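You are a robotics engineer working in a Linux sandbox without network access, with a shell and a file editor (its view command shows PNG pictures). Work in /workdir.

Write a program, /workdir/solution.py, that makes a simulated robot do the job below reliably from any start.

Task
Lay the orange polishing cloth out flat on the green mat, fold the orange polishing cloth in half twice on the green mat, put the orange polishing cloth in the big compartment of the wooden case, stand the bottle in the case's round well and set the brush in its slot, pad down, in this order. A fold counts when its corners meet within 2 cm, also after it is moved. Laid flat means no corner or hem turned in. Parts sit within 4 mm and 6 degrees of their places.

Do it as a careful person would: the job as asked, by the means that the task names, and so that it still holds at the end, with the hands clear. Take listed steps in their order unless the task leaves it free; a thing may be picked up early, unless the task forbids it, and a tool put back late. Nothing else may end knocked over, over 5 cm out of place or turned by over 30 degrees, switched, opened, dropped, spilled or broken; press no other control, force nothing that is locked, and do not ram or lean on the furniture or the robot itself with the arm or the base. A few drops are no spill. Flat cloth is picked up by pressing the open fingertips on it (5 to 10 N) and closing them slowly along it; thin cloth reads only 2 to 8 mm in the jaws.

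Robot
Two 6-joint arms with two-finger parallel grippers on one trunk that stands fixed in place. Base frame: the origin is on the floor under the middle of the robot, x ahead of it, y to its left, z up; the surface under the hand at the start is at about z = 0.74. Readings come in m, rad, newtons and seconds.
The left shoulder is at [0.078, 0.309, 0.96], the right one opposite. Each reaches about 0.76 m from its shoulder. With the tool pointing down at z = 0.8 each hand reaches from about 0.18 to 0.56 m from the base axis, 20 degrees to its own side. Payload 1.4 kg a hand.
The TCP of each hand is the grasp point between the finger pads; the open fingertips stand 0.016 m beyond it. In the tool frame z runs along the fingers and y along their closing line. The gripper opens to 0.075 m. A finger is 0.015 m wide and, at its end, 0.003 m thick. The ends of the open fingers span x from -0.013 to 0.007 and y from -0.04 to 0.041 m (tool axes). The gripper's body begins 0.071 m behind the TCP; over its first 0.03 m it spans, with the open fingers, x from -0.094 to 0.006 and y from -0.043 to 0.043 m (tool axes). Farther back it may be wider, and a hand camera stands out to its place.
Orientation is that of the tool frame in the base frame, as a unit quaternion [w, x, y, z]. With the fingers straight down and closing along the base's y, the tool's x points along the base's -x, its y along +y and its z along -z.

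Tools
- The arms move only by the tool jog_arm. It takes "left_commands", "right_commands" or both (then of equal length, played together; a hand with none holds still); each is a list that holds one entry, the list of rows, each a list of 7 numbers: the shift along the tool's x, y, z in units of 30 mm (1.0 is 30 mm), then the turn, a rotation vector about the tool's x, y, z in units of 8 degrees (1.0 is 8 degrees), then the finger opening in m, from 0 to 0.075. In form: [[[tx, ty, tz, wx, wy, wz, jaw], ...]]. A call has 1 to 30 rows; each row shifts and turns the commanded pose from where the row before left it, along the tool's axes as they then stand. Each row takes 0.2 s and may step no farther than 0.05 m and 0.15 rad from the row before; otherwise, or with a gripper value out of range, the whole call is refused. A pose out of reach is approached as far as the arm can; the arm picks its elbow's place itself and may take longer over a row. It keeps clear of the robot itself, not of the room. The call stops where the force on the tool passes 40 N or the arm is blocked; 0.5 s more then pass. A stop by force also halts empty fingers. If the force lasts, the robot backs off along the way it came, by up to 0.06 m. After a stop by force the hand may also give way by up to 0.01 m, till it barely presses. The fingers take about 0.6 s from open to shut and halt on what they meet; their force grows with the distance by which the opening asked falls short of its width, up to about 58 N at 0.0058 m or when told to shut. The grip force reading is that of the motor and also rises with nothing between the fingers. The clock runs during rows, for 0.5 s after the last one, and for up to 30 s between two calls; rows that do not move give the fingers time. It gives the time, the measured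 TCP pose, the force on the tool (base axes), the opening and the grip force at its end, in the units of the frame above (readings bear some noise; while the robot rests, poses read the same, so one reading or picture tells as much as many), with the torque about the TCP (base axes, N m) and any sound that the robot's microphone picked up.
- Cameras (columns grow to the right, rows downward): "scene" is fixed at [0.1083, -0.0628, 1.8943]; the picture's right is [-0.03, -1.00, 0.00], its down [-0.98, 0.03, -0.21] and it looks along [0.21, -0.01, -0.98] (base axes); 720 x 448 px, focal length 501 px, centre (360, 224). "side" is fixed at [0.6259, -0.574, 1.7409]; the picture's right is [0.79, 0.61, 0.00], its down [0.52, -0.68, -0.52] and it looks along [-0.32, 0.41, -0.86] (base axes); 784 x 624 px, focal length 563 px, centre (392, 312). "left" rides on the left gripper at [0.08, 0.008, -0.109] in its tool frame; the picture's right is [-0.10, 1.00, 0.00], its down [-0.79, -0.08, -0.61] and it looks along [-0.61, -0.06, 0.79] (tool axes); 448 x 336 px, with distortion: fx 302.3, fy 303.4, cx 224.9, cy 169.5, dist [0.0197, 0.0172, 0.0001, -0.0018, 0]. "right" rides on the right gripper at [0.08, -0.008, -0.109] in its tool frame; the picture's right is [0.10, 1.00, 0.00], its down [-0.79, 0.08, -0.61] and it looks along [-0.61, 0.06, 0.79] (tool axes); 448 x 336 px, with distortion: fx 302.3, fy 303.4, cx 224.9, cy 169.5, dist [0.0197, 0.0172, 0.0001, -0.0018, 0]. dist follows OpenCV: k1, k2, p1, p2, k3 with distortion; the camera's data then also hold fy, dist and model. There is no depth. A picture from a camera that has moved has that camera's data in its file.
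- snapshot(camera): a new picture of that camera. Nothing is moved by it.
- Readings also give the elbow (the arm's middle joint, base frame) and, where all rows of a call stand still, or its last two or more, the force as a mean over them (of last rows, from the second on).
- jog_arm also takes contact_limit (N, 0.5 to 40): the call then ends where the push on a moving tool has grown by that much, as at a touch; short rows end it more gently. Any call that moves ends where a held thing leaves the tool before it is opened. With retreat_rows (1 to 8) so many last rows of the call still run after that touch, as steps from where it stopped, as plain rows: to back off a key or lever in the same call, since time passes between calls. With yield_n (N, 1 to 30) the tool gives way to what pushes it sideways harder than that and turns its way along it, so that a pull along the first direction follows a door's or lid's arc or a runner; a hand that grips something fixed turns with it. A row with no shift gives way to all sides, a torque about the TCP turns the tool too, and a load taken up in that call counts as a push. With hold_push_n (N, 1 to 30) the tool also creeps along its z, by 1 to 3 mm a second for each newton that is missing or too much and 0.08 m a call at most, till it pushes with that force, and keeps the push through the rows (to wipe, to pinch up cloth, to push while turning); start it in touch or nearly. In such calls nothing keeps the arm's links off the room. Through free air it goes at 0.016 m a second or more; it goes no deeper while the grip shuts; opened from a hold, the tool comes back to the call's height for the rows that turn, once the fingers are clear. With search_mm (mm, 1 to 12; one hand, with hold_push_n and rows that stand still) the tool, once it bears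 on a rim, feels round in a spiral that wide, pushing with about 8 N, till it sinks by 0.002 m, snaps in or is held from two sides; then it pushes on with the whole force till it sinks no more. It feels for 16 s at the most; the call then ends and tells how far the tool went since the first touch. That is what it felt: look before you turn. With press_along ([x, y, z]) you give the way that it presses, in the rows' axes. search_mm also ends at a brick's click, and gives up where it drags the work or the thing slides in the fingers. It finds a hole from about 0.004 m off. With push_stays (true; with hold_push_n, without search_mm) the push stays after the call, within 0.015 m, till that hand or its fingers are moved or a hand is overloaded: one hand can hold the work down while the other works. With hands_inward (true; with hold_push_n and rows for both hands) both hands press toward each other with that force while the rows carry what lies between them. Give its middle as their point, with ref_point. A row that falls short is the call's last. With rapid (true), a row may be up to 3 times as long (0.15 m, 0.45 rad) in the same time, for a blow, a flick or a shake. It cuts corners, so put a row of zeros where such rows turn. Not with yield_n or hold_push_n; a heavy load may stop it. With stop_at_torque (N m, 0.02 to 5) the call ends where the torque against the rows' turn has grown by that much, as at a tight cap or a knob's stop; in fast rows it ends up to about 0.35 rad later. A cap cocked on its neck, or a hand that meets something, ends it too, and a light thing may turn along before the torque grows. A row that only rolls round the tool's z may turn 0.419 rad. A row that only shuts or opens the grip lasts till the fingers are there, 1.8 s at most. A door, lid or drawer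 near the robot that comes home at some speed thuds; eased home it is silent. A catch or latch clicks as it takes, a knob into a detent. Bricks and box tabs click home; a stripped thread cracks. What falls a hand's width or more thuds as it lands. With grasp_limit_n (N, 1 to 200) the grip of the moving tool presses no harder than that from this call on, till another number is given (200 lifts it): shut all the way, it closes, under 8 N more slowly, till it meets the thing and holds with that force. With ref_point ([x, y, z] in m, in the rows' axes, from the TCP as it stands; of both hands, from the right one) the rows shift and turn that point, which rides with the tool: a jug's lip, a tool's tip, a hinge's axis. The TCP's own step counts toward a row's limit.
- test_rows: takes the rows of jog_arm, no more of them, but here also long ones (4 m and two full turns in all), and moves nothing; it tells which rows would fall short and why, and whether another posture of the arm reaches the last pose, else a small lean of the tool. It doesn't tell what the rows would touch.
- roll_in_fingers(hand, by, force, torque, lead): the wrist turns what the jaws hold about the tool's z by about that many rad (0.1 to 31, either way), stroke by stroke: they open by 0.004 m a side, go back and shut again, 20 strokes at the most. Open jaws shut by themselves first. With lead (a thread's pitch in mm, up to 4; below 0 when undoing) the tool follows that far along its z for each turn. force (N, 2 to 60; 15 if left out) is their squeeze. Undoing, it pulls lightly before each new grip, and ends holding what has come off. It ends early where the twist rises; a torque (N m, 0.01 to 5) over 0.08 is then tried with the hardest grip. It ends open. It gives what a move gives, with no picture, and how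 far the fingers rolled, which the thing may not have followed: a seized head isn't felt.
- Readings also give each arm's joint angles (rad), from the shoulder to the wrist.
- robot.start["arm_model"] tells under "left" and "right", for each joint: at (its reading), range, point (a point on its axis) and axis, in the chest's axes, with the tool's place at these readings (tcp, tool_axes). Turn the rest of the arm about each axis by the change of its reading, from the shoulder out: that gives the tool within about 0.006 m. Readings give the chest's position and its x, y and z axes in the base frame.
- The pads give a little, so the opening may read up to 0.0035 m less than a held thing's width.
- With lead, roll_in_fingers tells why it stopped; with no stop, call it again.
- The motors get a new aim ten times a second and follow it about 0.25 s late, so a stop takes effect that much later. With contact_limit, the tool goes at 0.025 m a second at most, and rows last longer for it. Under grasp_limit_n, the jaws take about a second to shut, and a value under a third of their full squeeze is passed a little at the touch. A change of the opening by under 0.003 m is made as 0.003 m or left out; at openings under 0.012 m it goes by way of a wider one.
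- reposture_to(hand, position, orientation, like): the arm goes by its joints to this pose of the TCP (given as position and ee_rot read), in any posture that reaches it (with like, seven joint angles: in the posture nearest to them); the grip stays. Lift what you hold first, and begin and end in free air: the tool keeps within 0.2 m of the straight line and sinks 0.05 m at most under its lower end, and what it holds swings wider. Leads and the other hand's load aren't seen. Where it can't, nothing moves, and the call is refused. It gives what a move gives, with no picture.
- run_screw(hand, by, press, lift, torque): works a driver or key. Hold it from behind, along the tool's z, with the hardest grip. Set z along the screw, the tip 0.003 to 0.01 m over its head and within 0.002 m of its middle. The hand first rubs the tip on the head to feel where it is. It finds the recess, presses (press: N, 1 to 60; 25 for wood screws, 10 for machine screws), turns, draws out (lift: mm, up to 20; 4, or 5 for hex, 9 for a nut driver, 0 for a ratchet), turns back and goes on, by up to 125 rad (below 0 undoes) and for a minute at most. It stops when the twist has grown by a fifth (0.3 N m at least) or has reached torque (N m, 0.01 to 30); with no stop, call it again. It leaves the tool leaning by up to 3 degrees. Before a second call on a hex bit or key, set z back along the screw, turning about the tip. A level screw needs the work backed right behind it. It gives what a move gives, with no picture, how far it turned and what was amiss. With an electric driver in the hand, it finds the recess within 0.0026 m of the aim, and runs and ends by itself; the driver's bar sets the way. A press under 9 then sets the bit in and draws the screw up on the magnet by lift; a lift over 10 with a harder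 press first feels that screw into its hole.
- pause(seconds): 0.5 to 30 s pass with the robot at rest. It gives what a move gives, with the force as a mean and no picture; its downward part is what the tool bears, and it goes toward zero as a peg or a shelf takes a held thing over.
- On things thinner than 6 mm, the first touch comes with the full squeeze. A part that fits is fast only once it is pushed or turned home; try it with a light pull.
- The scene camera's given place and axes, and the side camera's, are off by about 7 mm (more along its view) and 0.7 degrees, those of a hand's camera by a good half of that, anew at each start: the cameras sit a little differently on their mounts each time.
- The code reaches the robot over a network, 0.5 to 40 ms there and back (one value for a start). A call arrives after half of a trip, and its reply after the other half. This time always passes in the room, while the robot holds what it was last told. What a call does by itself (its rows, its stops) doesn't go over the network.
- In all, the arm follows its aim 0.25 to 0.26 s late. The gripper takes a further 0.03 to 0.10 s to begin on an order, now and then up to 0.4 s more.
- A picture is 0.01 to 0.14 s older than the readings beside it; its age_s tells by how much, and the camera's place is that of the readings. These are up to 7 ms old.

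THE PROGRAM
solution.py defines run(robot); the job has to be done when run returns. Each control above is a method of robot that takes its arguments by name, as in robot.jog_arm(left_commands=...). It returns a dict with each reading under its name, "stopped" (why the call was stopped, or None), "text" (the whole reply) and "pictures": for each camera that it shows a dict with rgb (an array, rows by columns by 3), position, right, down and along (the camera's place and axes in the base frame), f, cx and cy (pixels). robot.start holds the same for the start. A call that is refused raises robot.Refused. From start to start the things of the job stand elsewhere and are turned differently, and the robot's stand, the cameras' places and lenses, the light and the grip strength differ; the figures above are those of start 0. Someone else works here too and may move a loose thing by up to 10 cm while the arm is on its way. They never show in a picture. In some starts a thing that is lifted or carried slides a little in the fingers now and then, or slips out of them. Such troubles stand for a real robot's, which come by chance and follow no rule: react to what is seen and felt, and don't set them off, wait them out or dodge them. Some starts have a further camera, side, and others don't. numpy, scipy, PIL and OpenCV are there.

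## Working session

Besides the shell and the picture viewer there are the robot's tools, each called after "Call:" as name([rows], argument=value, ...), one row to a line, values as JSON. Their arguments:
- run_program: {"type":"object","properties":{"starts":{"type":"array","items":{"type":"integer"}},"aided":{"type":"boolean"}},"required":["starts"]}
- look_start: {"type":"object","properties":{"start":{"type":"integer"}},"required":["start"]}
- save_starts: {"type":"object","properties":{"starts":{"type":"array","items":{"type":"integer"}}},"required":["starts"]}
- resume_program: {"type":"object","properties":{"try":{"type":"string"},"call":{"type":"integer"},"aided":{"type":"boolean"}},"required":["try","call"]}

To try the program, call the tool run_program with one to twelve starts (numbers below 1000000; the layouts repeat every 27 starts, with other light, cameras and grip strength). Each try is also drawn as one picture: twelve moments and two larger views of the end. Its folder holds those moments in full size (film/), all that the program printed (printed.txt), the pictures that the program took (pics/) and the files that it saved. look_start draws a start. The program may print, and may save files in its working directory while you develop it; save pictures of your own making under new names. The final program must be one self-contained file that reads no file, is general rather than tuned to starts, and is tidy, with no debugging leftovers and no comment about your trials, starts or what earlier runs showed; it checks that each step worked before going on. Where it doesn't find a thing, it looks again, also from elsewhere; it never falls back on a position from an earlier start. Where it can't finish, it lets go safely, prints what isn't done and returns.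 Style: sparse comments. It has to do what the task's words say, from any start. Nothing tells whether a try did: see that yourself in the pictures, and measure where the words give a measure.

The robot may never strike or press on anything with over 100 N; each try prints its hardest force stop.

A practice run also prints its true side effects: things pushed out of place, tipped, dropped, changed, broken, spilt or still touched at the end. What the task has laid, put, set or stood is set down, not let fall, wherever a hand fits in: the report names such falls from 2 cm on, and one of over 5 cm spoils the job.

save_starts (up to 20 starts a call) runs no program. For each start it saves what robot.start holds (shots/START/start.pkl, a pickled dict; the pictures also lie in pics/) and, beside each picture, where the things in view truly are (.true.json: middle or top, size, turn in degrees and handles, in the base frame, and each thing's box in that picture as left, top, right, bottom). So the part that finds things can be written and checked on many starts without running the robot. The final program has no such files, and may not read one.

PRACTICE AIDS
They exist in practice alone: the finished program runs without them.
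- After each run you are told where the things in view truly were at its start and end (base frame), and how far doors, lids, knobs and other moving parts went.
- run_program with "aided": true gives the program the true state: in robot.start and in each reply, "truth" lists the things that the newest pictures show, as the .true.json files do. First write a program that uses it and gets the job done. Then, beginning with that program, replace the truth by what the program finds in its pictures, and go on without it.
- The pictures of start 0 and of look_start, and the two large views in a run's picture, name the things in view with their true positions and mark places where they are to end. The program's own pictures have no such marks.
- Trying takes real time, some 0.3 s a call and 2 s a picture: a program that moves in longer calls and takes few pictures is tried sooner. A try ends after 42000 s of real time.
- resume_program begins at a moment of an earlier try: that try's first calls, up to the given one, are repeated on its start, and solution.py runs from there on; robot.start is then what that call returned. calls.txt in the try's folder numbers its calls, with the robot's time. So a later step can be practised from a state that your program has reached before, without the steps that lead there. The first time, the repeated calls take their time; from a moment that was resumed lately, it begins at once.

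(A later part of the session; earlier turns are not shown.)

```bash
cd /workdir && cat src/b_hands.py src/c_see.py src/dev.py
```

```text
# ---------------------------------------------------------------- fingertips on the table

POINT = np.array([0.005, 0, TIP])
HULL = np.array([[0.115, 0.03, -0.085], [0.115, -0.03, -0.085], [-0.094, 0.043, -0.071],
                 [-0.094, -0.043, -0.071], [0.006, 0.043, -0.071], [0.006, -0.043, -0.071]])
BALLS = np.array([[-0.01, 0, -0.035, 0.028], [-0.045, 0, -0.1, 0.055], [-0.045, 0, -0.165, 0.067],
                  [-0.05, 0, -0.23, 0.065], [0.085, 0, -0.11, 0.035]])
ROLL = 1.8
GAP = 0.046
LIGHT = 0.3


def tipped(xy, height, R):
    """The pose that puts the fingertips at this place."""
    return at(xy, height) - R @ POINT, R


def tip(arm):
    p, R = arm.pose
    return p + R @ POINT - at([0, 0])


def facing(R):
    """The yaw of an orientation, whatever its lean."""
    axis = np.cross(R[:, 2], -UP)
    upright = rot(unit(axis) * np.arctan2(norm(axis), -R[2, 2])) @ R
    return heading(-upright[:, 0])


def clearance(rig, pose):
    """How far the gripper's body and camera keep off the table, the things on it and the trunk."""
    p, R = pose
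    hull = p + HULL @ R.T - at([0, 0])
    gaps = hull[:, 2]
    for centre, half, top in rig.obstacles:
        gaps = np.minimum(gaps, np.maximum((np.abs(hull[:, :2] - centre) - half).max(1) - 0.012, hull[:, 2] - top))
    wrist, lens = p + R @ WRIST, p + R @ BALLS[4, :3]
    return np.array([gaps.min() - 0.008, max(wrist[0] - 0.22, wrist[2] - 1.03),
                     max(lens[0] - 0.2, lens[2] - 0.93, abs(lens[1]) - 0.38)])


def clear(rig, pose):
    return clearance(rig, pose).min() > 0


def apart(poses):
    """The gap between the two hands."""
    sets = []
    for arm, (p, R) in poses.items():
        pivots = arm.chain(arm.joints((p, R))[0])[1]
        sets.append((np.vstack([p + BALLS[:, :3] @ R.T, pivots[3], (pivots[2] + pivots[3]) / 2]),
                     np.r_[BALLS[:, 3], 0.053, 0.045]))
    (a, ra), (b, rb) = sets
    return (np.linalg.norm(a[:, None] - b, axis=2) - ra[:, None] - rb).min()


def rollable(arm, xy, yaw):
    return arm.bearing(xy) + np.clip(wrap(yaw - arm.bearing(xy)), -ROLL, ROLL)


def reach(rig, arm, xy, height, yaw, least=0.0, skew=0.0):
    """Fingertips at this place, leaning by `least` or as much more as is needed; `skew` keeps the wrist to its side."""
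    out = arm.bearing(xy) - arm.sign * skew
    axis = np.array([np.sin(out), -np.cos(out), 0])
    upright, best = tool(rollable(arm, xy, yaw)), None
    for tilt in np.r_[np.arange(least, 1.45, 0.04), np.arange(least - 0.04, -0.6, -0.04)]:
        pose = tipped(xy, height, rot(tilt * axis) @ upright)
        margin = arm.margin(pose) if clear(rig, pose) else -9
        if margin > 0.12:
            return pose
        if best is None or margin > best[0]:
            best = margin, pose
    return best[1]


def nearest(rig, arm, xy, height, R, beside=None):
    """Fingertips at this place, the tool turned from R no more than joints, trunk and the other hand's pose demand."""
    ideal = tipped(xy, height, R)
    shift, turned = arm.nominal(ideal)[0] - ideal[0], arm.nominal(ideal)[1]

    def misses(change):
        pose = tipped(xy, height, rot(change) @ R)
        room = apart({arm: pose, rig.other(arm): beside}) - 0.02 if beside else 0
        slack = arm.joints((pose[0] + shift, rot(change) @ turned))[1] - 0.12
        return np.r_[change * [1, 1, 1.5], 15 * np.minimum(np.r_[slack, 6 * clearance(rig, pose), 6 * room], 0)]

    return tipped(xy, height, rot(least_squares(misses, np.zeros(3), xtol=1e-3).x) @ R)


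def carry(rig, paths, speed=0.2, least=0.3, skew=0.0, **options):
    """Takes fingertips through waypoints (x, y, height, yaw); `least` and `skew` hold for both hands, or come in pairs."""
    least, skew = (dict(zip(rig.arms, np.broadcast_to(value, 2))) for value in (least, skew))
    last = {arm: np.r_[arm.aim[0] + arm.aim[1] @ POINT - at([0, 0]), facing(arm.aim[1])] for arm in paths}
    tilt = {arm: np.arccos(min(1, -arm.aim[1][2, 2])) for arm in paths}
    goals = {arm: [] for arm in paths}
    for i in range(max(len(path) for path in paths.values())):
        ends = {arm: np.array(path[min(i, len(path) - 1)], float) for arm, path in paths.items()}
        for arm in paths:
            for w in (last[arm], ends[arm]):
                w[3] = rollable(arm, w, w[3])
        count = max(max(norm(ends[a][:3] - last[a][:3]) / (0.2 * speed), abs(ends[a][3] - last[a][3]) / 0.11)
                    for a in paths)
        count = max(1, int(np.ceil(count)))
        for arm, k in product(paths, range(count)):
            w = last[arm] + (ends[arm] - last[arm]) * (k + 1) / count
            tilt[arm] += np.clip(least[arm] - tilt[arm], -0.07, 0.07)
            goals[arm].append(reach(rig, arm, w[:2], w[2], w[3], tilt[arm], skew[arm]))
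        last = ends
    return rig.move(goals, speed=0.21, **options)


def pinch_tool(rig, arm, xy, ridge, slack=0.7, least=0.0, beside=None, flips=(0, np.pi)):
    """An orientation that sets both fingertips down, about `ridge` running between them, or None."""
    out, other = arm.bearing(xy), rig.other(arm)
    options = product(flips, np.linspace(-slack, slack, 2 * int(slack / 0.1) + 1), np.arange(least, 0.66, 0.05))
    options = sorted(options, key=lambda o: 2 * abs(o[1]) + 1.2 * o[2] + 0.3 * abs(wrap(ridge + o[0] + o[1] - out)))
    for (margin, room), (flip, turn, tilt) in product(((0.1, 0.04), (0.1, 0.015), (0.04, 0.015)), options):
        yaw = ridge + flip + turn
        if abs(wrap(yaw - out)) < ROLL + 0.15 * (len(flips) == 1):
            R = tool(yaw, tilt * np.sign(np.cos(yaw - out)))
            low = tipped(xy, 0, R)
            if (arm.margin(low) > margin and arm.margin(tipped(xy, 0.03, R)) > margin - 0.02 and clear(rig, low)
                    and apart({arm: low, other: beside or other.aim}) > room):
                return R
    return None


def hover(rig, places, gap, height=0.07):
    """Holds each hand over its place so that its camera has the place in sight."""
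    poses = {}
    for arm, (xy, R) in places.items():
        sight = R @ unit([-0.36, 0, 1])
        p = at(xy) - R @ arm.lens
        poses[arm] = p + sight * (TABLE + height - (p + R @ POINT)[2]) / sight[2], R
        if arm.margin(poses[arm]) < 0.02 or not clear(rig, poses[arm]):
            poses[arm] = reach(rig, arm, xy, height, facing(R), np.arccos(min(1, -R[2, 2])))
    return rig.swing(poses, jaw=gap)


def pinch(rig, places, gap=GAP, push=6.0, floor=0.0, ease=0.0):
    """Each arm presses its open fingertips on the cloth at its (xy, orientation) and shuts them.
    At the opening `ease` they stop pressing: the ridge then stands, and stays in their middle."""
    def bear(steps):
        rig.send({arm: [(arm.pressing(tipped(xy, floor, R), force), jaw) for force, jaw in steps]
                  for arm, (xy, R) in places.items()})

    down = {arm: [tipped(xy, floor + h, R) for h in (0.03, 0.008)] for arm, (xy, R) in places.items()}
    if not rig.move(down, speed=0.12, jaw=gap):
        return None
    bear([(force, gap) for force in np.linspace(0, push, 4)])
    if ease:
        bear([(push, jaw) for jaw in np.linspace(gap, ease, int((gap - ease) / 0.005) + 1)[1:]] + [(LIGHT, ease)] * 3)
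        bear([(LIGHT, jaw) for jaw in np.linspace(ease, 0, 5)[1:]])
    else:
        rig.grip(list(places), 0, 4)
    rig.move({arm: tipped(xy, floor + 0.015, R) for arm, (xy, R) in places.items()}, speed=0.1)
    return all([clasps(arm) for arm in places])


def clasps(arm):
    """Whether there is cloth in the shut jaws; if so, each move from now on watches that it stays."""
    arm.holding = 0.0007 if arm.width > 0.0007 else 0.0
    return bool(arm.holding)


def unclasp(rig, arms, gap):
    for arm in arms:
        arm.holding = 0.0
    rig.grip(arms, gap, 2)


def back_off(rig, arms):
    """Draws each hand back along its fingers and up."""
    poses = {arm: arm.aim for arm in arms if tip(arm)[2] < 0.13}
    if poses:
        rig.swing({arm: (p - 0.04 * R[:, 2] + UP * max(0.01, 0.06 - tip(arm)[2]), R) for arm, (p, R) in poses.items()})


def let_go(rig, arms, gap=0.025):
    unclasp(rig, arms, gap)
    back_off(rig, arms)


def iron(rig, places, gap=GAP + 0.004, shift=(0, 0), push=2.5):
    """Undoes a pinch: the fingertips bear lightly on the cloth and spread it as they open."""
    rig.move({arm: tipped(xy, 0.006, R) for arm, (xy, R) in places.items()}, speed=0.1)
    for arm in places:
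        arm.holding = 0.0
    rig.send({arm: [(arm.pressing(tipped(xy + t * np.array(shift), 0, R), push), t * gap)
                    for t in (0, 0, 0.25, 0.5, 0.75, 1, 1)] for arm, (xy, R) in places.items()})
    rig.move({arm: [tipped(xy + shift, h, R) for h in (0.01, 0.04)] for arm, (xy, R) in places.items()}, speed=0.12)


def stroke(rig, strokes):
    """Each arm sets its shut fingertips on the cloth and drags it along its (from, to, force)."""
    tools = {}
    for arm, (start, end, _) in strokes.items():
        far = max(start, end, key=lambda xy: norm(xy - arm.base))
        yaw = arm.bearing(far) - 1.5 * arm.sign * (norm(far - arm.base) > 0.57)
        tools[arm] = reach(rig, arm, far, 0.01, yaw, 0.3)[1]
    rig.swing({arm: reach(rig, arm, strokes[arm][0], 0.06, facing(R), np.arccos(-R[2, 2]))
               for arm, R in tools.items()}, jaw=0)
    rig.move({arm: [tipped(strokes[arm][0], h, R) for h in (0.03, 0.006)] for arm, R in tools.items()}, speed=0.12)
    count = 1 + int(max(norm(end - start) for start, end, _ in strokes.values()) / 0.01)
    shares = np.r_[0, 0, np.arange(1, count + 1) / count, 1]
    rig.send({arm: [(arm.pressing(tipped(start + (end - start) * t, 0, tools[arm]), push), 0) for t in shares]
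              for arm, (start, end, push) in strokes.items()})
    rig.move({arm: [tipped(strokes[arm][1], h, R) for h in (0.01, 0.03)] for arm, R in tools.items()}, speed=0.12)
    rig.park()


# ---------------------------------------------------------------- seeing the cloth

SIDE = 0.25
FLAT, STRIP, SQUARE = (SIDE, SIDE), (SIDE, SIDE / 2), (SIDE / 2, SIDE / 2)


def grow(mask, size):
    return cv2.dilate(mask.astype(np.uint8), np.ones((size, size), np.uint8)) > 0


def cloth_pixels(view, dimmest=-1.2):
    """Masks of the cloth and of the bare table or mat; everything else hides the table."""
    red, yellow, light = np.moveaxis(chroma(view.rgb) - view.wood, -1, 0)
    cloth = (red > 0.09 + 0.3 * np.maximum(yellow, 0)) & (light > dimmest)
    mat = red < -0.42
    border = grow(cloth, 5) & grow(mat, 5)
    cloth |= border & (red > -0.1) & (yellow > -0.25) & ~grow(~cloth & ~border & (np.abs(red) < 0.1), 3)
    bare = (mat | border | (np.abs(red - 0.3 * yellow) < 0.1) & (yellow > -0.17) & (light > -1.1)) & ~cloth
    return cloth & (view.hidden == 0), bare & (view.hidden == 0)


class Corner:
    """A bend of the outline, with straight lines fitted to both its sides."""

    def __init__(self, shape, index):
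        ring, step = shape.ring, shape.spacing
        self.index = index
        self.sides, self.lengths, lines, rough, known = [], [], [], [], []
        for sense in (1, -1):
            run = (index + sense * np.arange(int(0.27 / step))) % len(ring)
            near = slice(int(0.007 / step), int(0.034 / step))
            mean, along = fit_line(ring[run[near]])
            lines.append((mean, along))
            rough.append(np.std(cross(along, ring[run[near]] - mean)))
            known.append(shape.sure[run[:near.stop]].mean())
            length = 0.034
            while length < 0.26 and shape.sure[run[int(length / step)]]:
                points = ring[run[near.start:int((length + 0.008) / step)]]
                mean, along = fit_line(points)
                if np.abs(cross(along, points - mean)).max() > 0.002 + 0.015 * length:
                    break
                length += 0.008
            self.sides.append(lines[-1][1])
            self.lengths.append(length)
        (p, u), (q, v) = lines
        self.angle = np.arccos(np.clip(u @ v, -1, 1))
        self.xy = p + u * cross(q - p, v) / cross(u, v) if abs(cross(u, v)) > 0.3 else ring[index]
        self.inward = unit(u + v)
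        self.blunt = np.linalg.norm(ring - self.xy, axis=1).min()
        self.rough, self.known = max(rough), min(known)
        self.cost = ((self.angle - np.pi / 2) / 0.17) ** 2 + (self.blunt / (0.001 + shape.grain)) ** 2
        self.cost += (self.rough / 0.0007) ** 2 + 10 * (1 - self.known) + sum(0.03 / n for n in self.lengths)


def cross(a, b):
    return a[..., 0] * b[..., 1] - a[..., 1] * b[..., 0]


def fit_line(points):
    mean = points.mean(0)
    along = np.linalg.svd(points - mean, full_matrices=False)[2][0]
    return mean, along * np.sign(along @ (points[-1] - points[0]) + 1e-12)


class Shape:
    """The cloth's outline on the table, as these views show it."""

    def __init__(self, views, grid, hidden=(), height=0.001, dimmest=-1.2):
        self.grid, points = grid, grid.points(height)
        seen, free = [], []
        for view in views:
            cloth, bare = cloth_pixels(view, dimmest)
            seen.append(view.sample(cv2.GaussianBlur(cloth.astype(np.float32), (0, 0), 0.6), points))
            free.append(view.sample(cv2.GaussianBlur(bare.astype(np.float32), (0, 0), 0.6), points))
        self.grain = min(norm(v.pos - points[len(points) // 2, len(points) // 2]) / v.K[0, 0] for v in views)
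        self.bare = np.max(free, 0) > 0.5
        mask = (np.max(seen, 0) > 0.5) & ~self.bare
        for centre, half, _ in hidden:
            mask &= (np.abs(grid.xy - centre) > half).any(-1)
        self.mask = ndi.binary_fill_holes(largest(ndi.binary_opening(mask, iterations=1)))
        self.area = self.mask.sum() * grid.step ** 2
        self.corners = []
        if self.area < 0.001:
            return
        self.centre = grid.xy[self.mask].mean(0)
        ring = cv2.findContours(self.mask.astype(np.uint8), cv2.RETR_EXTERNAL, cv2.CHAIN_APPROX_NONE)[0][0][:, 0, ::-1]
        ring = ndi.gaussian_filter1d(grid.origin + ring * grid.step, 1.0, axis=0, mode="wrap")
        run = np.r_[0, np.cumsum(np.linalg.norm(np.roll(ring, -1, 0) - ring, axis=1))]
        self.spacing = 0.001
        even = np.arange(0, run[-1], self.spacing)
        ring = np.stack([np.interp(even, run, np.r_[c, c[0]]) for c in ring.T], 1)
        self.ring = ring = ring if cross(ring, np.roll(ring, -1, 0)).sum() > 0 else ring[::-1]
        along = unit(np.roll(ring, -8, 0) - np.roll(ring, 8, 0))
        self.inward = np.c_[-along[:, 1], along[:, 0]]
        self.sure = grid.value(self.bare, ring - self.inward * (0.002 + 1.5 * self.grain)) > 0.5
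        ahead, behind = unit(np.roll(ring, -18, 0) - ring), unit(ring - np.roll(ring, 18, 0))
        bend = np.arctan2(cross(behind, ahead), (behind * ahead).sum(1))
        peaks = np.nonzero((bend > 0.6) & (bend == ndi.maximum_filter1d(bend, 25, mode="wrap")))[0]
        self.corners = sorted((Corner(self, i) for i in peaks), key=lambda c: c.cost)

    def box(self):
        """The four outermost points, by their signs along x and y, and how far the outline strays from their sides."""
        yaw = wrap(np.radians(cv2.minAreaRect(self.ring.astype(np.float32))[2]), np.pi / 2)
        keys = (1, 1), (-1, 1), (-1, -1), (1, -1)
        points = np.array([self.ring[np.argmax(self.ring @ way(yaw + heading(key)))] for key in keys])
        outside = cross(self.ring[:, None] - points, unit(np.roll(points, -1, 0) - points)).max(1)
        return dict(zip(keys, points)), np.abs(outside).max()

    def misfit(self, size, curl=0.0):
        """The pose of the rectangle of this size that fits best, and the outline's greatest distance from it.
        Corners that curl up look short, so they get this allowance."""
        centre, half = self.centre, np.array(size) / 2
        yaw = wrap(np.radians(cv2.minAreaRect(self.ring.astype(np.float32))[2]), np.pi / 2)
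        for _ in range(4):
            axes = rot([0, 0, yaw])[:2, :2]
            local = (self.ring - centre) @ axes
            over = np.abs(local) - half
            out = axes.T[np.argmax(over, 1)] * np.sign(local[np.arange(len(local)), np.argmax(over, 1)])[:, None]
            step = np.linalg.lstsq(np.c_[out, cross(self.ring - centre, out)], over.max(1), rcond=None)[0]
            centre, yaw = centre + step[:2], yaw + step[2]
        blunt = [np.linalg.norm(local - half * key, axis=1).min() - self.grain for key in product((-1, 1), repeat=2)]
        stray = np.abs(over.max(1)) - curl * (over.min(1) > -0.03)
        return centre, yaw, max(stray.max(), max(blunt) - curl)

    def fits(self, size, within):
        return self.area > 0.7 * size[0] * size[1] and self.misfit(size)[2] < within


# ---- DEV
import pickle, base64, time as _time
np.set_printoptions(precision=3, suppress=True, linewidth=170)
import builtins
def print(*a, **k):
    with open('log.txt', 'a') as f: builtins.print(*a, file=f, **k)
LIMIT = 600
class Spy:
    def __init__(s, robot):
        s.r = robot; s.start = robot.start; s.Refused = robot.Refused; s.truth = {}; s.n = 0; s.t = 0
        s.note(robot.start)
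    def note(s, r):
        for x in r.get('truth', []): s.truth[x['name']] = x
        s.t = r.get('time', s.t)
    def __getattr__(s, k):
        def f(**kw):
            if s.t > LIMIT: raise Failed('dev limit')
            r = getattr(s.r, k)(**kw); s.n += 1; s.note(r)
            if k == 'jog_arm':
                for l in r['text'].split('\n'):
                    if 'out of reach' in l: print('   !', s.n, l[:170])
                if r['stopped'] and 'contact_limit' not in kw: print('   ! stopped', s.n, r['stopped'])
            return r
        return f
def tru(rig, P):
    P = np.array(P, float); m = np.array(rig.robot.truth['green mat']['top'])
    P[..., :2] = (P[..., :2] - m[:2]) @ rig.mat.R[:2, :2].T + rig.mat.centre
    return P
def own(rig): return tru(rig, rig.robot.truth['orange polishing cloth']['own_corners'])
def mm(v): return np.round(np.asarray(v) * 1000).astype(int).tolist()
_states = {}
def checkpoint(rig, **extra):
    _states[rig.robot.n] = dict(mat=(rig.mat.centre, rig.mat.yaw), fixed=rig.fixed, wood=rig.wood, obstacles=rig.obstacles, case=rig.case and (rig.case.p, rig.case.R), extra=extra, truth=dict(rig.robot.truth),
        arms=[(a.error, a.command, a.jaw, a.holding, a.body) for a in rig.arms])
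    pickle.dump(_states, open('state.pkl', 'wb'))
def say(rig, what, look=False, **extra):
    if look: keep(rig, what, rig.overview()[::-1])
    checkpoint(rig, **extra)
    t = rig.robot.truth.get('orange polishing cloth')
    if t is None or what in ('over', 'stowed', 'cal'): print('[%d %.0fs] %s' % (rig.robot.n, rig.robot.t, what)); return
    print('[%d %.0fs] %s open %.2f top %d' % (rig.robot.n, rig.robot.t, what, t['lies_open'], 1000 * (t['top_z'] - TABLE)),
          str(mm(own(rig) - at(rig.mat.centre))).replace(' ', ''), 'w', mm([a.width * 10 for a in rig.arms]))
    if t['top_z'] < 0.7: raise Failed('fell')
def begin(robot):
    rig = Rig(Spy(robot))
    if RESUME:
        now = np.r_[rig.left.reading[0], rig.right.reading[0]]
        def off(z):
            a, b = z[1]['truth'].get('orange polishing cloth'), rig.robot.truth.get('orange polishing cloth')
            return norm(np.r_[z[1]['arms'][0][1][0], z[1]['arms'][1][1][0]] - now) + (norm(np.array(a['own_corners']) - b['own_corners']) if b else 0)
        n, s = min(pickle.loads(base64.b64decode(RESUME)), key=off)
        if 'orange polishing cloth' not in rig.robot.truth:
            rig.robot.snapshot(camera='scene'); n, s = min(pickle.loads(base64.b64decode(RESUME)), key=off); n += 1
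        rig.mat = Mat(*s['mat']); rig.fixed = s['fixed']; rig.robot.n = n
        rig.robot.truth = {**s['truth'], **rig.robot.truth}
        for a, z in zip(rig.arms, s['arms']): a.error, a.command, a.jaw, a.holding, a.body = z
        rig.wood, rig.obstacles = s['wood'], s['obstacles']
        rig.extra = s['extra']; rig.edge = -0.185
        if s.get('case'): rig.case = Case(*s['case'])
    else:
        rig.calibrate(); say(rig, 'cal')
    return rig
real_run = run
def spreadof(rig):
    c = own(rig); return '%d/%d' % (mm(np.linalg.norm(c[:, None, :2] - c[:, :2], axis=2).max()), mm(np.linalg.norm(c[:, None] - c, axis=2).max()))
def run(robot):
    try: main(robot)
    except Exception:
        import traceback; print('EXC', traceback.format_exc().strip().split('\n')[-1], [(f.name, f.lineno) for f in traceback.extract_tb(__import__('sys').exc_info()[2])][1:-2])
_data = []; _moved = []
def keep(rig, label, views, **extra):
    t = rig.robot.truth.get('orange polishing cloth')
    _data.append(dict(label=label, n=rig.robot.n, views=[dict(v.__dict__) for v in views], mat=(rig.mat.centre, rig.mat.yaw), own=own(rig) if t else None,
                      truth=dict(rig.robot.truth), tips=[tip(a) if a.holding else None for a in rig.arms], **extra))
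    pickle.dump(_data[-1], open('d%03d.pkl' % len(_data), 'wb'))
def tell(rig, what, thing, view=None):
    name = {'Bottle': 'cleaner bottle', 'Brush': 'record brush', 'Case': 'wooden case'}[type(thing).__name__]
    t = rig.robot.truth.get(name)
    if view is not None: keep(rig, what, [view], thing=(type(thing).__name__, thing.p, thing.R))
    if t is None: print('  [%d] %s %s' % (rig.robot.n, what, name), mm(thing.p), 's%.2f' % thing.score); return
    c = thing.p + thing.R[:, 2] * {'Bottle': 0.049, 'Brush': 0.015, 'Case': 0.018}[type(thing).__name__]
    T = tru(rig, t['centre'])
    cs = rig.robot.truth.get('wooden case')
    print('  [%d] %-9s %-6s err %s s%.2f tilt %.1f/%s yaw %.1f/%s' % (rig.robot.n, what, name.split()[-1], np.round((c - T) * 1000, 1), thing.score, np.degrees(np.arccos(min(1, thing.R[2, 2]))), t['tilt'],
          np.degrees(heading(thing.R[:, 0]) - rig.mat.yaw), t['yaw'] + 90), 'in case', mm(np.array(t['centre']) - [*cs['centre'][:2], TABLE]) if cs else '')
def shot(rig, arm, label): keep(rig, label, [rig.look(arm)])
def all3(rig, label, third='side'):
    for cam in (rig.left, rig.right, third if third in rig.fixed else 'scene'): shot(rig, cam, label)
def closeups(rig, what):
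    rig.park(); views = rig.overview()[::-1]
    c = at(tru(rig, rig.robot.truth['orange polishing cloth']['centre']))
    keep(rig, what, views + [inspect(rig, rig.left, c, 0.17)])
    rig.park(); say(rig, what)
```

```bash
cd /workdir && cat src/d_spread.py src/h_run.py src/exp57.py src/exp60.py src/full.py
```

```text
# ---------------------------------------------------------------- spreading the cloth

HEM = 0.008
ONE_LAYER = 0.0025


def survey(rig, arms=()):
    views = rig.overview() + [rig.look(arm) for arm in arms]
    shape = Shape(views, Grid(rig.mat.point(0, -0.1), 0.48, 0.0015), rig.obstacles)
    keep(rig, 'survey', views)  # DEV
    return shape


def search(rig):
    """Looks for the cloth with the fixed cameras, then with each hand; None if the left hand has fetched it."""
    spots = ((rig.right, (0, -0.3)), (rig.right, (-0.15, -0.1)), (rig.right, (0.15, -0.4)), (rig.left, (-0.15, 0.1)),
             (rig.left, (0.15, 0.2)), (rig.left, (0, 0.5)))
    shape = survey(rig)
    if shape.area < 0.003 and fetch(rig):
        return None
    for arm, spot in spots:
        if shape.area > 0.001:
            return shape
        xy = rig.mat.point(*spot)
        shape = Shape([inspect(rig, arm, at(xy), 0.25)], Grid(xy, 0.3, 0.0015), rig.obstacles)
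        rig.park()
    raise Failed("the cloth is not to be seen")


def lane(rig):
    """Where across the mat both arms work best."""
    return np.clip(-rig.mat.centre[1], -0.035, 0.035)


def inside(xy, inward, closing, gap):
    """The spot nearest to a corner at which both open fingertips stand on the cloth."""
    sides = [way(heading(inward) + turn) for turn in (-np.pi / 4, np.pi / 4)]
    return xy + sum(u * (HEM + 0.003 * abs(cross(u, closing)) + gap / 2 * abs(u @ closing)) for u in sides)


def closer(rig, arm, xy, inward, within=0.015):
    """The corner near `xy` as the hand's camera shows it, or None if there is no cloth there."""
    view = rig.look(arm)
    close = Shape([view], Grid(xy, 0.09, 0.0007), rig.obstacles)
    keep(rig, 'close', [view], xy=xy, corner=True)  # DEV
    if close.area < 0.001 or np.linalg.norm(close.ring - xy, axis=1).min() > 0.04:
        return None
    for c in close.corners:
        if norm(c.xy - xy) < within and c.known > 0.5 and c.blunt < 0.01:
            return c.xy, c.inward
    return close.ring[np.argmin(np.linalg.norm(close.ring - xy, axis=1))], inward


def take(rig, corners, gap=GAP, slack=0.7, single=False):
    """Each arm pinches its corner (xy, inward, turn), the ridge being turned from the corner's middle line."""
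    depth = dict.fromkeys(corners, 0.0)

    def places(arms):
        found = {}
        for arm in arms:
            xy, inward, turn = corners[arm]
            xy, ridge = xy + depth[arm] * inward, heading(inward) + turn
            R = pinch_tool(rig, arm, inside(xy, inward, way(ridge + np.pi / 2), gap), ridge, slack,
                           0.3 * (len(corners) - 1))
            if R is None:
                print('   no tool', arm.side, mm(xy - rig.mat.centre))  # DEV
                return None
            found[arm] = inside(xy, inward, R[:2, 1], gap), R
            arm.body = wrap(heading(inward) - facing(R))
        return found

    corners = dict(corners)
    for attempt in range(3):
        arms = [arm for arm in corners if not arm.holding]
        plan = places(arms)
        if plan is None or not hover(rig, {arm: ((xy + corners[arm][0]) / 2, R) for arm, (xy, R) in plan.items()}, gap):
            return False
        for arm in arms:
            seen = closer(rig, arm, *corners[arm][:2])
            if seen is None:
                print('   not there')  # DEV
                return False
            corners[arm] = (*seen, corners[arm][2])
        plan = places(arms)
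        if plan is None:
            return False
        if pinch(rig, plan, gap) is None:
            return False
        for arm in arms: d = np.linalg.norm(_data[-1]['own'][:, :2] - corners[arm][0], axis=1); print('   take', arm.side, mm(corners[arm][0] - rig.mat.centre), 'c%d miss %d' % (d.argmin(), 1000 * d.min()), 'body %.1f tilt %.2f gap %d' % (arm.body, np.arccos(-plan[arm][1][2, 2]), gap * 1000), 'w %d' % (arm.width * 1e4))  # DEV
        again = [arm for arm in arms if not arm.holding or single and attempt < 2 and arm.width > ONE_LAYER]
        if not again:
            return True
        gap = min(gap + 0.01 * any(not arm.holding for arm in again), 0.06)
        for arm in again:
            depth[arm] += 0.02 * bool(arm.holding)
        let_go(rig, again, gap)
    return False


def release(rig, arms):
    let_go(rig, arms)
    rig.park(*arms)


def put_down(rig):
    """Lowers whatever cloth the hands hold to the mat before they let go."""
    arms = [arm for arm in rig.arms if arm.holding]
    if arms:
        middle = np.mean([tip(arm)[:2] for arm in arms], 0)
        shift = rig.mat.point(*np.clip(rig.mat.local(middle), (-0.08, -0.3), (0.1, 0.08))) - middle
        carry(rig, {arm: [[*(tip(arm)[:2] + shift), height, facing(arm.aim[1])] for height in (tip(arm)[2], 0.015)]
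                    for arm in arms})
    release(rig, rig.arms)


def trail(rig, arm, length):
    """Lets the cloth hang from one hand and draws it out on the table, its tail towards the other arm."""
    mat, s = rig.mat, arm.sign
    start = mat.point(-0.09, -0.12 * s + (s < 0) * 0.03)
    start[1] = np.clip(start[1], -0.18, 0.06)
    along = unit([np.interp(mat.centre[0], (0.5, 0.575), (0.42, 0.42 if s > 0 else 0.1)), 0.9 * s])
    yaw = heading(-along) - arm.body
    carry(rig, {arm: [[*(tip(arm)[:2] + start) / 2, 0.28, yaw], [*start, 0.35, yaw]]}, rest=2)
    carry(rig, {arm: [[*(start + along * 0.12), length - 0.04, yaw],
                      [*(start + along * (length + 0.07)), 0.035 + 0.015 * s, yaw]]}, speed=0.15, least=0.45, skew=0.6)


def sweep(rig, span, path, inward, **options):
    """Takes both hands abreast through waypoints (x on the mat, height)."""
    paths = {arm: [[*rig.mat.point(x, lane(rig) + arm.sign * span / 2), height, -arm.sign * inward - arm.body]
                   for x, height in path] for arm in rig.arms}

    def room(leaning):
        return min(apart({arm: reach(rig, arm, w[:2], w[2], w[3], *leaning) for arm, w in zip(paths, stop)})
                   for stop in zip(*paths.values()))

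    leanings = (0.4, 0), (0.45, 0.4), (0.5, 0.8), (0.7, 0.4), (0.8, 0.8)
    least, skew = next((leaning for leaning in leanings if room(leaning) > 0.025), None) or max(leanings, key=room)
    carry(rig, paths, least=least, skew=skew, **options)


def between(rig):
    return norm((tip(rig.left) - tip(rig.right))[:2])


def hang(rig, span, x, inward):
    sweep(rig, min(between(rig), span), [(0.0, 0.22)], inward)
    sweep(rig, span, [(x, 0.225)], inward, rest=2)
    say(rig, '  hang %.3f of %.3f' % (between(rig), span))  # DEV


def lay_away(rig, inward):
    """Draws the cloth down on the mat away from the robot, which brings its lowest corners to the front."""
    span = between(rig) + 0.012
    hang(rig, span, -0.14, inward)
    sweep(rig, span, [(-0.05, 0.165), (0.085, 0.015)], inward, speed=0.15)


def lay_flat(rig):
    """Draws the cloth towards the robot till its near hem hangs over the table's edge, where it falls open."""
    span, inward = min(between(rig) + 0.02, 0.238), np.pi / 4
    hang(rig, span, 0.12, inward)
    sweep(rig, span, [(0.02, 0.165), (-0.08, 0.08)], inward, speed=0.15)
    sweep(rig, span, [(-0.12, 0.05), (rig.edge, 0.04), (rig.edge - 0.01, 0.015)], inward, speed=0.15)
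    shape = survey(rig, rig.arms)
    lying = ~shape.bare & (np.abs(rig.mat.local(shape.grid.xy) - (rig.edge + 0.14, lane(rig))) < (0.06, 0.17)).all(-1)
    say(rig, '  lying %d' % (1e4 * lying.sum() * shape.grid.step ** 2))  # DEV
    if lying.sum() * shape.grid.step ** 2 < 0.012:
        lay_away(rig, inward)
    release(rig, rig.arms)


def draw_up(rig, shape):
    """Drags the cloth by its far corners from the table's edge to the middle of the mat."""
    corners = shape.box()[0]
    half = np.array([SIDE, min(norm(corners[1, 1] - corners[1, -1]) + 0.008, SIDE)]) / 2
    if half[1] > 0.08:
        drag_corners(rig, corners, half, (1, 1), (1, -1))
    return survey(rig)


def corner_goal(rig, half, key):
    centre = np.interp(rig.mat.centre[0], (0.53, 0.57), (-0.007, -0.015)), lane(rig)
    return rig.mat.point(*(centre + (half + 0.002) * np.array(key)))


def drag_corners(rig, corners, half, *keys):
    stroke(rig, {arm: (corners[key] - 0.014 * np.array(key), corner_goal(rig, half, key) - 0.014 * np.array(key), 3.0)
                 for arm, key in zip(rig.arms, keys)})


def first_hold(rig, shape, tried):
    for c, arm in product(shape.corners, (rig.right, rig.left)):
        fresh = all(norm(c.xy - xy) > 0.015 for xy in tried)
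        if fresh and c.known > 0.5 and pinch_tool(rig, arm, c.xy + 0.03 * c.inward, heading(c.inward)) is not None:
            tried.append(c.xy)
            return take(rig, {arm: (c.xy, c.inward, 0)}, 0.042)
    tried.clear()
    return False


def take_tail(rig, holder):
    """The free hand takes the corner that is farthest from the other one's hold."""
    length = 0.27
    for _ in range(3):
        trail(rig, holder, length)
        shape, grip = survey(rig), tip(holder)[:2]
        must(shape.area > 0.001, "the cloth is hidden")
        far = np.linalg.norm(shape.ring - grip, axis=1)
        say(rig, 'trail %s far %.3f' % (holder.side, far.max()))  # DEV
        tails = [(c.xy, c.inward) for c in shape.corners if norm(c.xy - grip) > far.max() - 0.03]
        xy, inward = tails[0] if tails else (shape.ring[np.argmax(far)], shape.inward[np.argmax(far)])
        if take(rig, {rig.other(holder): (xy, inward, 0)}, 0.04):
            return True
        release(rig, [rig.other(holder)])
        length = np.clip(far.max() - 0.015, 0.19, 0.3)
    return False


def open_out(rig, holder):
    """From any hold to the farthest corner, from there to a neighbouring one; then lays the cloth down by these two."""
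    if not take_tail(rig, holder):
        return put_down(rig)
    lay_away(rig, np.pi / 2)
    holder, free = rig.other(holder), holder
    let_go(rig, [free])
    peer(rig, free, rig.mat.point(0, lane(rig)))
    shape, grip = survey(rig, [free]), tip(holder)[:2]
    say(rig, 'folded')  # DEV
    print('   corners', [(mm(c.xy - rig.mat.centre), mm(norm(c.xy - grip)), round(float(c.cost), 1), round(float(max(u @ unit(grip - c.xy) for u in c.sides)), 2), 'T' if np.linalg.norm(own(rig)[:, :2] - c.xy, axis=1).min() < 0.01 else '') for c in shape.corners[:3]])  # DEV
    c = next((c for c in shape.corners if 0.14 < norm(c.xy - grip) < 0.26 and c.xy[0] < grip[0] - 0.07), None)
    if c and take(rig, {free: (c.xy, c.inward, np.pi / 4 * np.sign(cross(c.inward, grip - c.xy)))}, single=True):
        lay_flat(rig)


def peer(rig, arm, xy):
    """Turns the hand's camera on this place from the arm's own side, clear of the other hand."""
    for tilt in (0.0, 0.15, 0.3, 0.45):
        R = tool(arm.bearing(xy) - 0.5 * arm.sign, tilt)
        pose = at(xy) - R @ (arm.lens + 0.33 * unit([-0.6, 0, 0.8])), R
        if arm.margin(pose) > 0.05 and clear(rig, pose) and apart({arm: pose, rig.other(arm): rig.other(arm).aim}) > 0.04:
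            return rig.swing({arm: pose})
    return rig.park(arm)


def stretch(rig, shape):
    """Drags the corners, two opposite ones at a time, to where those of the flat cloth belong."""
    done, misfits = None, []
    for _ in range(4):
        misfits.append(shape.misfit(FLAT)[2])
        corners, _ = shape.box()
        moves = {key: corner_goal(rig, SIDE / 2, key) - xy for key, xy in corners.items()}
        say(rig, '  stretch misfit %d moves %d' % (1000 * shape.misfit(FLAT, 0.004)[2], 1000 * max(map(norm, moves.values()))))  # DEV
        if done and is_flat(rig, shape) or len(misfits) > 2 and misfits[-1] > 0.6 * misfits[-3]:
            break
        done = -done if done else max((1, -1), key=lambda k: moves[-k, 1] @ [-k, 1] + moves[k, -1] @ [k, -1])
        drag_corners(rig, corners, SIDE / 2, (-done, 1), (done, -1))
        shape = survey(rig)
        must(shape.area > 0.5 * SIDE ** 2, "the cloth has been rumpled")
    return shape


def is_flat(rig, shape):
    centre, yaw, misfit = shape.misfit(FLAT, 0.004)
    return (misfit < 0.0065 and abs(yaw - rig.mat.yaw) < 0.12 and abs(rig.mat.local(centre)[1] - lane(rig)) < 0.02
            and (np.abs(rig.mat.local(shape.ring)) < MAT_HALF).all())


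def relay(rig, shape):
    """Takes a half spread cloth by its near edge and lays it anew."""
    corners, _ = shape.box()
    ahead = heading(corners[-1, 1] - corners[-1, -1]) - np.pi / 2
    say(rig, 'relay')  # DEV
    taken = take(rig, {arm: (corners[-1, arm.sign], way(ahead - arm.sign * np.pi / 4), -arm.sign * np.pi / 4)
                       for arm in rig.arms}, slack=0.6)
    if taken:
        lay_flat(rig)
    return taken


def spread(rig):
    tried, relays, trails = [], 0, 0
    for _ in range(60):
        try:
            holder = next((arm for arm in rig.arms if arm.holding), None)
            if holder and trails < 3:
                release(rig, [rig.other(holder)])
                relays, trails = 0, trails + 1
                open_out(rig, holder)
                continue
            put_down(rig)
            trails, shape = 0, search(rig)
            if shape is None:
                continue
            local = rig.mat.local(shape.ring)
            if local[:, 0].min() < rig.edge + 0.008 and np.abs(local[:, 1]).max() < 0.25:
                say(rig, 'over1')  # DEV
                shape = draw_up(rig, shape)
                must(shape.area > 0.001, "the cloth is hidden")
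            say(rig, 'free area %.2f stray %d' % (shape.area / SIDE ** 2, 1000 * shape.box()[1]))  # DEV
            if shape.area > 0.88 * SIDE ** 2 and shape.box()[1] < 0.02:
                shape = stretch(rig, shape)
            if is_flat(rig, shape):
                return shape
            if shape.area > 0.6 * SIDE ** 2 and relays < 2 + 2 * (shape.area > 0.92 * SIDE ** 2):
                relays += 1 if relay(rig, shape) else 2
            else:
                first_hold(rig, shape, tried)
        except Setback as setback:
            print("Trying again:", setback)
    raise Failed("the cloth would not lie flat")


# ---------------------------------------------------------------- the job

def job(rig):
    """Yields what is still to be done, before each step."""
    yield "the cloth, the bottle and the brush"
    rig.calibrate()
    locate_case(rig)
    say(rig, 'cal')  # DEV
    fold_and_pack(rig)
    yield "the bottle and the brush"
    stow(rig, Bottle)
    yield "the brush"
    stow(rig, Brush)
    yield "the bottle"
    if not is_stowed(rig, Bottle):
        stow(rig, Bottle)
    yield "the cloth"
    must(is_packed(rig), "it no longer lies folded in the case")


def run(robot):
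    rig, left_over = Rig(robot), None
    try:
        for left_over in job(rig):
            pass
        print("The cloth, the bottle and the brush are in the case.")
    except (Failed, robot.Refused) as trouble:
        print("Not put away: %s (%s)." % (left_over, trouble))
        put_down(rig)
    rig.park()
def main(robot):
    global LIMIT
    LIMIT = 3000
    rig = begin(robot)
    locate_case(rig); rig.park()
    shape = survey(rig)
    if shape.fits(FLAT, 0.02):
        shape = advance(rig, fold_once, shape, FLAT)
    if shape.fits(STRIP, 0.02):
        shape = advance(rig, fold_twice, shape, STRIP)
    if shape.fits(SQUARE, 0.02):
        advance(rig, pack, shape, SQUARE)
        say(rig, 'PACKED %s %s' % (is_packed(rig), spreadof(rig)))
def main(robot):
    global LIMIT
    LIMIT = 3000
    rig = begin(robot)
    shape = survey(rig)
    if shape.fits(FLAT, 0.02):
        shape = advance(rig, fold_once, shape, FLAT)
    if shape.fits(STRIP, 0.02):
        shape = advance(rig, fold_twice, shape, STRIP)
def main(robot):
    global LIMIT
    LIMIT = 1100
    real_run(Spy(robot))
```

```bash
cd /workdir && grep -n -A1 "^def \|^class \|^    def " src/a_core.py | grep -v '^--' | grep 'def \|class \|"""' | cut -c1-170; cat tools/lg.sh; cat tools/strip.txt; cat tools/build.py | head -50
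```

```text
20:class Failed(Exception):
24:class Setback(Failed):
25-    """A step went wrong in a way that another try may mend."""
28:def must(done, what="a move was cut short"):
35:def rot(v):
39:def rotvec(R):
43:def norm(v):
47:def unit(v):
52:def heading(v):
56:def way(angle):
60:def wrap(angle, period=2 * np.pi):
64:def at(xy, height=0.0):
68:def tool(yaw, tilt=0.0, lean=0.0):
69-    """Fingers down, closing across `yaw`; tilt swings them towards `yaw`, lean to its left."""
73:def blend(a, b, t):
77:class View:
78-    """A picture with the pose of its camera."""
80:    def __init__(self, pic):
90:    def hide(self, points):
95:    def tones(self, pixels):
99:    def rays(self, uv):
104:    def hit(self, uv, height=0.0):
108:    def project(self, points):
121:    def sample(self, image, points, fill=0.0):
122-        """Values of `image` where these 3-D points (a 2-D array of them) appear."""
128:class Grid:
129-    """A square raster on the table: rows run along x, columns along y."""
131:    def __init__(self, centre, half, step):
137:    def points(self, height=0.0):
140:    def cell(self, xy):
143:    def value(self, image, xy):
167:class Arm:
168-    """Kinematics of one arm, as read from the motors and as calibrated against the mat."""
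170:    def __init__(self, side, start):
187:    def read(self, reply):
196:    def chain(self, q, R=np.eye(3), t=np.zeros(3)):
204:    def joints(self, pose):
205-        """Joint angles for a pose, and how far each stays inside its range."""
224:    def true_chain(self, q):
239:    def true(self, pose):
240-        """Where the tool really is when the motors read `pose`."""
245:    def nominal(self, pose):
252:    def margin(self, pose):
257:    def pose(self):
261:    def aim(self):
264:    def pressing(self, pose, newtons, point=(0, 0, TIP)):
265-        """The command under which this point of the tool at `pose` bears straight down with this force."""
270:    def bearing(self, xy):
273:    def camera(self, pose):
277:    def place(self, view):
278-        """Gives a hand picture the true pose of its camera."""
286:    def calibrate(self, views, mat):
325:def find_fingertips(views):
337:def largest(mask):
344:def greenness(rgb, blur=0.8):
351:def chroma(rgb, blur=0.7):
352-    """Redness, yellowness and brightness, all as logarithms."""
357:def mat_edge(view):
358-    """Sub-pixel points where the mat meets the bare table."""
380:class Mat:
381-    """The mat is the common reference of all cameras and both arms."""
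383:    def __init__(self, centre, yaw):
387:    def point(self, x, y):
390:    def local(self, xy):
393:    def misfit(self, pos, R, rays):
394-        """Miss of each ray from the nearest edge, in pixels, and its slope by a twist of the camera."""
406:    def table_colour(self, views):
414:    def table_edge(self, views):
415-        """The x of the table's near edge: where the colour of the bare strip before the mat ends."""
425:    def align(self, view):
426-        """Corrects the pose of a fixed camera."""
439:def find_mat(views):
458:class Rig:
459-    """Both arms and all cameras, in the frame that the mat defines."""
461:    def __init__(self, robot):
469:    def other(self, arm):
472:    def send(self, plan, **options):
473-        """Plays lists of (nominal pose, jaw); returns whether all of it was carried out."""
512:    def move(self, goals, speed=0.2, jaw=None, rest=0, **options):
513-        """Takes each arm through its list of true poses, all in step, on straight lines."""
531:    def swing(self, goals, jaw=None, rest=1):
532-        """Like move, but through free air by the joints, so that no pose on the way is out of reach."""
546:    def grip(self, arms, jaw, rows=1, **options):
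550:    def look(self, camera):
563:    def overview(self):
566:    def home(self, arm):
569:    def park(self, *arms):
572:    def survey_poses(self, arm, count):
573-        """Well spread poses from which the hand camera sees the edges of the mat."""
588:    def calibrate(self):
#!/bin/bash
cd /workdir; for d in $(ls -d runs/* | tail -$1); do echo $d; grep -v "unmoved\|   tool\|apart\|${2:-zzzz}" $d/log.txt | cut -c1-170; done
@129_start0:140 @131_start1:140 @132_start8:170 @133_start5:269
import sys,pickle,base64,glob
# build.py part part ... [@run:n ...]
res=[];parts=[]
for a in sys.argv[1:]:
    if a[0]=='@':
        d,n=a[1:].split(':');n=int(n)
        res.append((n,pickle.load(open(f'/workdir/runs/{d}/state.pkl','rb'))[n]))
    else: parts+=('a_core b_hands c_see d_spread e_fold f_things g_stow h_run dev'.split() if a=='ALL' else [a])
s=''.join(open(f'/workdir/src/{p}.py').read() for p in parts)
if 'dev' in parts: s+='\nRESUME = '+(repr(base64.b64encode(pickle.dumps(res))) if res else 'None')+'\n'
compile(s,'solution.py','exec')
open('/workdir/solution.py','w').write(s)
import symtable,builtins
top=symtable.symtable(s,'s','exec'); known={x.get_name() for x in top.get_symbols() if x.is_assigned() or x.is_imported() or x.is_namespace()}|set(dir(builtins))
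def walk(t):
    for x in t.get_symbols():
        if x.is_global() and x.is_referenced() and x.get_name() not in known: print('UNDEFINED',x.get_name(),'in',t.get_name())
    for c in t.get_children(): walk(c)
walk(top)
import re,collections
print(*['TWICE '+k for k,v in collections.Counter(re.findall(r'^def (\w+)',s,re.M)).items() if v>1 and k not in('run','spreadof')],end='')
```

```bash
cd /workdir && tools/lg.sh 5 | cut -c1-220 | tail -60; du -sh runs; df -h /workdir | tail -1
```

```text
runs/141_start0
  [150] begun    [[13,2],[14,5],[-11,0],[-12,1]] w [19, 486] [[0, 3, 2], [0, -2, 1]]
  [155] lift     [[34,18],[34,23],[-37,2],[-39,3]] w [19, 749] [[0, 1, 57], [-4, 37, 34]]
  [157] shut     [[53,12],[54,17],[-58,-1],[-62,0]] w [19, 27] [[0, 1, 57], [-5, 37, 32]]
[160 258s] arch open 0.30 top 81 [[-58,47,7],[78,53,5],[81,56,1],[-58,50,5]] w [300, 27]
[163 263s] hang2 open 0.07 top 196 [[-243,-52,72],[-227,-51,71],[-238,-52,66],[-244,-45,67]] w [300, 27]
[166 270s] down2 open 0.19 top 68 [[-35,26,8],[-29,29,1],[-36,23,3],[-39,27,6]] w [300, 27]
[173 281s] fold_twice [93, 121, 7] open 0.27 top 17 [[-35,26,8],[-29,29,1],[-35,23,3],[-39,28,7]] w [239, 243]
   spread 10/12 extents [136, 130] yaw -0.76
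runs/142_start1
  [150] begun    [[14,4],[13,-3],[-13,-1],[-12,0]] w [23, 488] [[1, 0, 2], [1, -2, 0]]
  [155] lift     [[31,16],[30,9],[-39,2],[-40,2]] w [23, 749] [[-2, 0, 54], [-1, 36, 30]]
  [157] shut     [[63,8],[48,4],[-54,-8],[-57,-7]] w [23, 78] [[-2, 0, 54], [-1, 37, 28]]
[160 270s] arch open 0.32 top 73 [[-68,23,1],[-85,44,5],[70,33,1],[65,34,3]] w [296, 78]
[163 274s] hang2 open 0.09 top 194 [[-244,-60,72],[-257,-36,56],[-228,-83,82],[-221,-78,86]] w [296, 78]
[166 282s] down2 open 0.23 top 69 [[-1,22,2],[-30,19,9],[24,19,2],[23,28,1]] w [296, 78]
[173 292s] fold_twice [91, 114, 14] open 0.30 top 19 [[16,30,5],[-30,19,10],[24,19,3],[23,28,1]] w [265, 246]
   spread 54/55 extents [143, 148] yaw -0.30
runs/143_start8
  [180] begun    [[15,2],[14,0],[-12,4],[-13,3]] w [22, 487] [[-2, 2, 2], [3, -4, 0]]
  [185] lift     [[42,10],[40,8],[-40,5],[-40,4]] w [22, 750] [[-2, 2, 58], [1, 29, 33]]
  [187] shut     [[69,3],[64,4],[-62,-2],[-63,-6]] w [22, 25] [[-2, 2, 58], [1, 28, 33]]
[190 322s] arch open 0.31 top 79 [[-45,-55,1],[-43,-48,1],[85,-44,3],[78,-47,1]] w [301, 25]
[193 327s] hang2 open 0.08 top 196 [[-239,-124,70],[-242,-116,67],[-224,-123,62],[-227,-125,75]] w [301, 25]
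[195 334s] down2 open 0.21 top 69 [[-34,-49,4],[-40,-44,4],[-36,-50,1],[-24,-46,1]] w [301, 25]
[202 344s] fold_twice [93, 122, 5] open 0.27 top 28 [[-34,-48,4],[-39,-45,4],[-35,-51,1],[-23,-46,2]] w [242, 254]
   spread 16/16 extents [128, 132] yaw -0.72
runs/144_start0
[147 239s] shut tilt 0.20 open 0.49 top 16 [[-114,35,6],[140,57,6],[141,60,1],[-113,38,4]] w [19, 251]
  [150] wedged   [[6,11],[5,16],[-2,19],[-3,20]] w [19, 741] [[1, 1, 64], [-1, -9, 41]]
  [154] begun    [[18,6],[17,12],[-13,10],[-15,11]] w [19, 490] [[1, 1, 64], [-1, -1, 1]]
  [158] lift     [[15,8],[13,14],[-14,9],[-16,10]] w [19, 749] [[1, 1, 64], [-4, 45, 24]]
  [160] shut     [[44,17],[43,24],[-44,24],[-44,27]] w [19, 27] [[1, 1, 64], [-3, 46, 23]]
[163 266s] arch open 0.30 top 73 [[-70,54,7],[96,80,4],[95,81,1],[-68,55,5]] w [300, 27]
[166 270s] hang2 open 0.08 top 196 [[-243,-48,60],[-213,-32,60],[-224,-37,59],[-240,-41,57]] w [300, 27]
[169 278s] down2 open 0.19 top 61 [[-27,19,8],[-29,31,0],[-33,30,1],[-28,22,7]] w [300, 27]
[176 292s] fold_twice_b [108, 115, 8] open 0.27 top 27 [[-27,20,8],[-29,31,0],[-33,30,1],[-27,22,7]] w [239, 255]
   spread 12/14 extents [130, 139] yaw -0.77
runs/145_start8
[177 294s] shut tilt 0.00 open 0.50 top 16 [[-113,-52,1],[-107,-47,1],[146,-33,4],[136,-39,1]] w [15, 248]
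  [180] wedged   [[10,24],[10,20],[2,12],[2,14]] w [15, 738] [[0, 1, 63], [3, -10, 44]]
  [184] begun    [[22,19],[21,15],[-11,4],[-10,4]] w [15, 487] [[0, 1, 63], [1, -3, 1]]
  [188] lift     [[19,20],[19,16],[-15,0],[-14,0]] w [15, 750] [[0, 1, 63], [1, 42, 27]]
  [190] shut     [[46,24],[45,20],[-38,19],[-34,19]] w [15, 25] [[0, 1, 63], [1, 43, 25]]
[193 326s] arch open 0.31 top 73 [[-68,-34,1],[-62,-31,1],[114,-18,4],[102,-26,1]] w [298, 25]
[196 331s] hang2 open 0.07 top 188 [[-244,-125,52],[-243,-122,57],[-223,-95,30],[-231,-106,51]] w [298, 25]
[198 338s] down2 open 0.24 top 55 [[-32,-61,1],[-33,-55,1],[-67,-57,1],[-44,-53,2]] w [298, 25]
[205 348s] fold_twice_b [98, 120, 13] open 0.30 top 31 [[-29,-58,1],[-30,-54,1],[-68,-57,1],[-44,-53,2]] w [267, 245]
   spread 39/39 extents [146, 139] yaw 0.69
6.0G	runs
/dev/vda        252G  7.8G   74G  10% /
```

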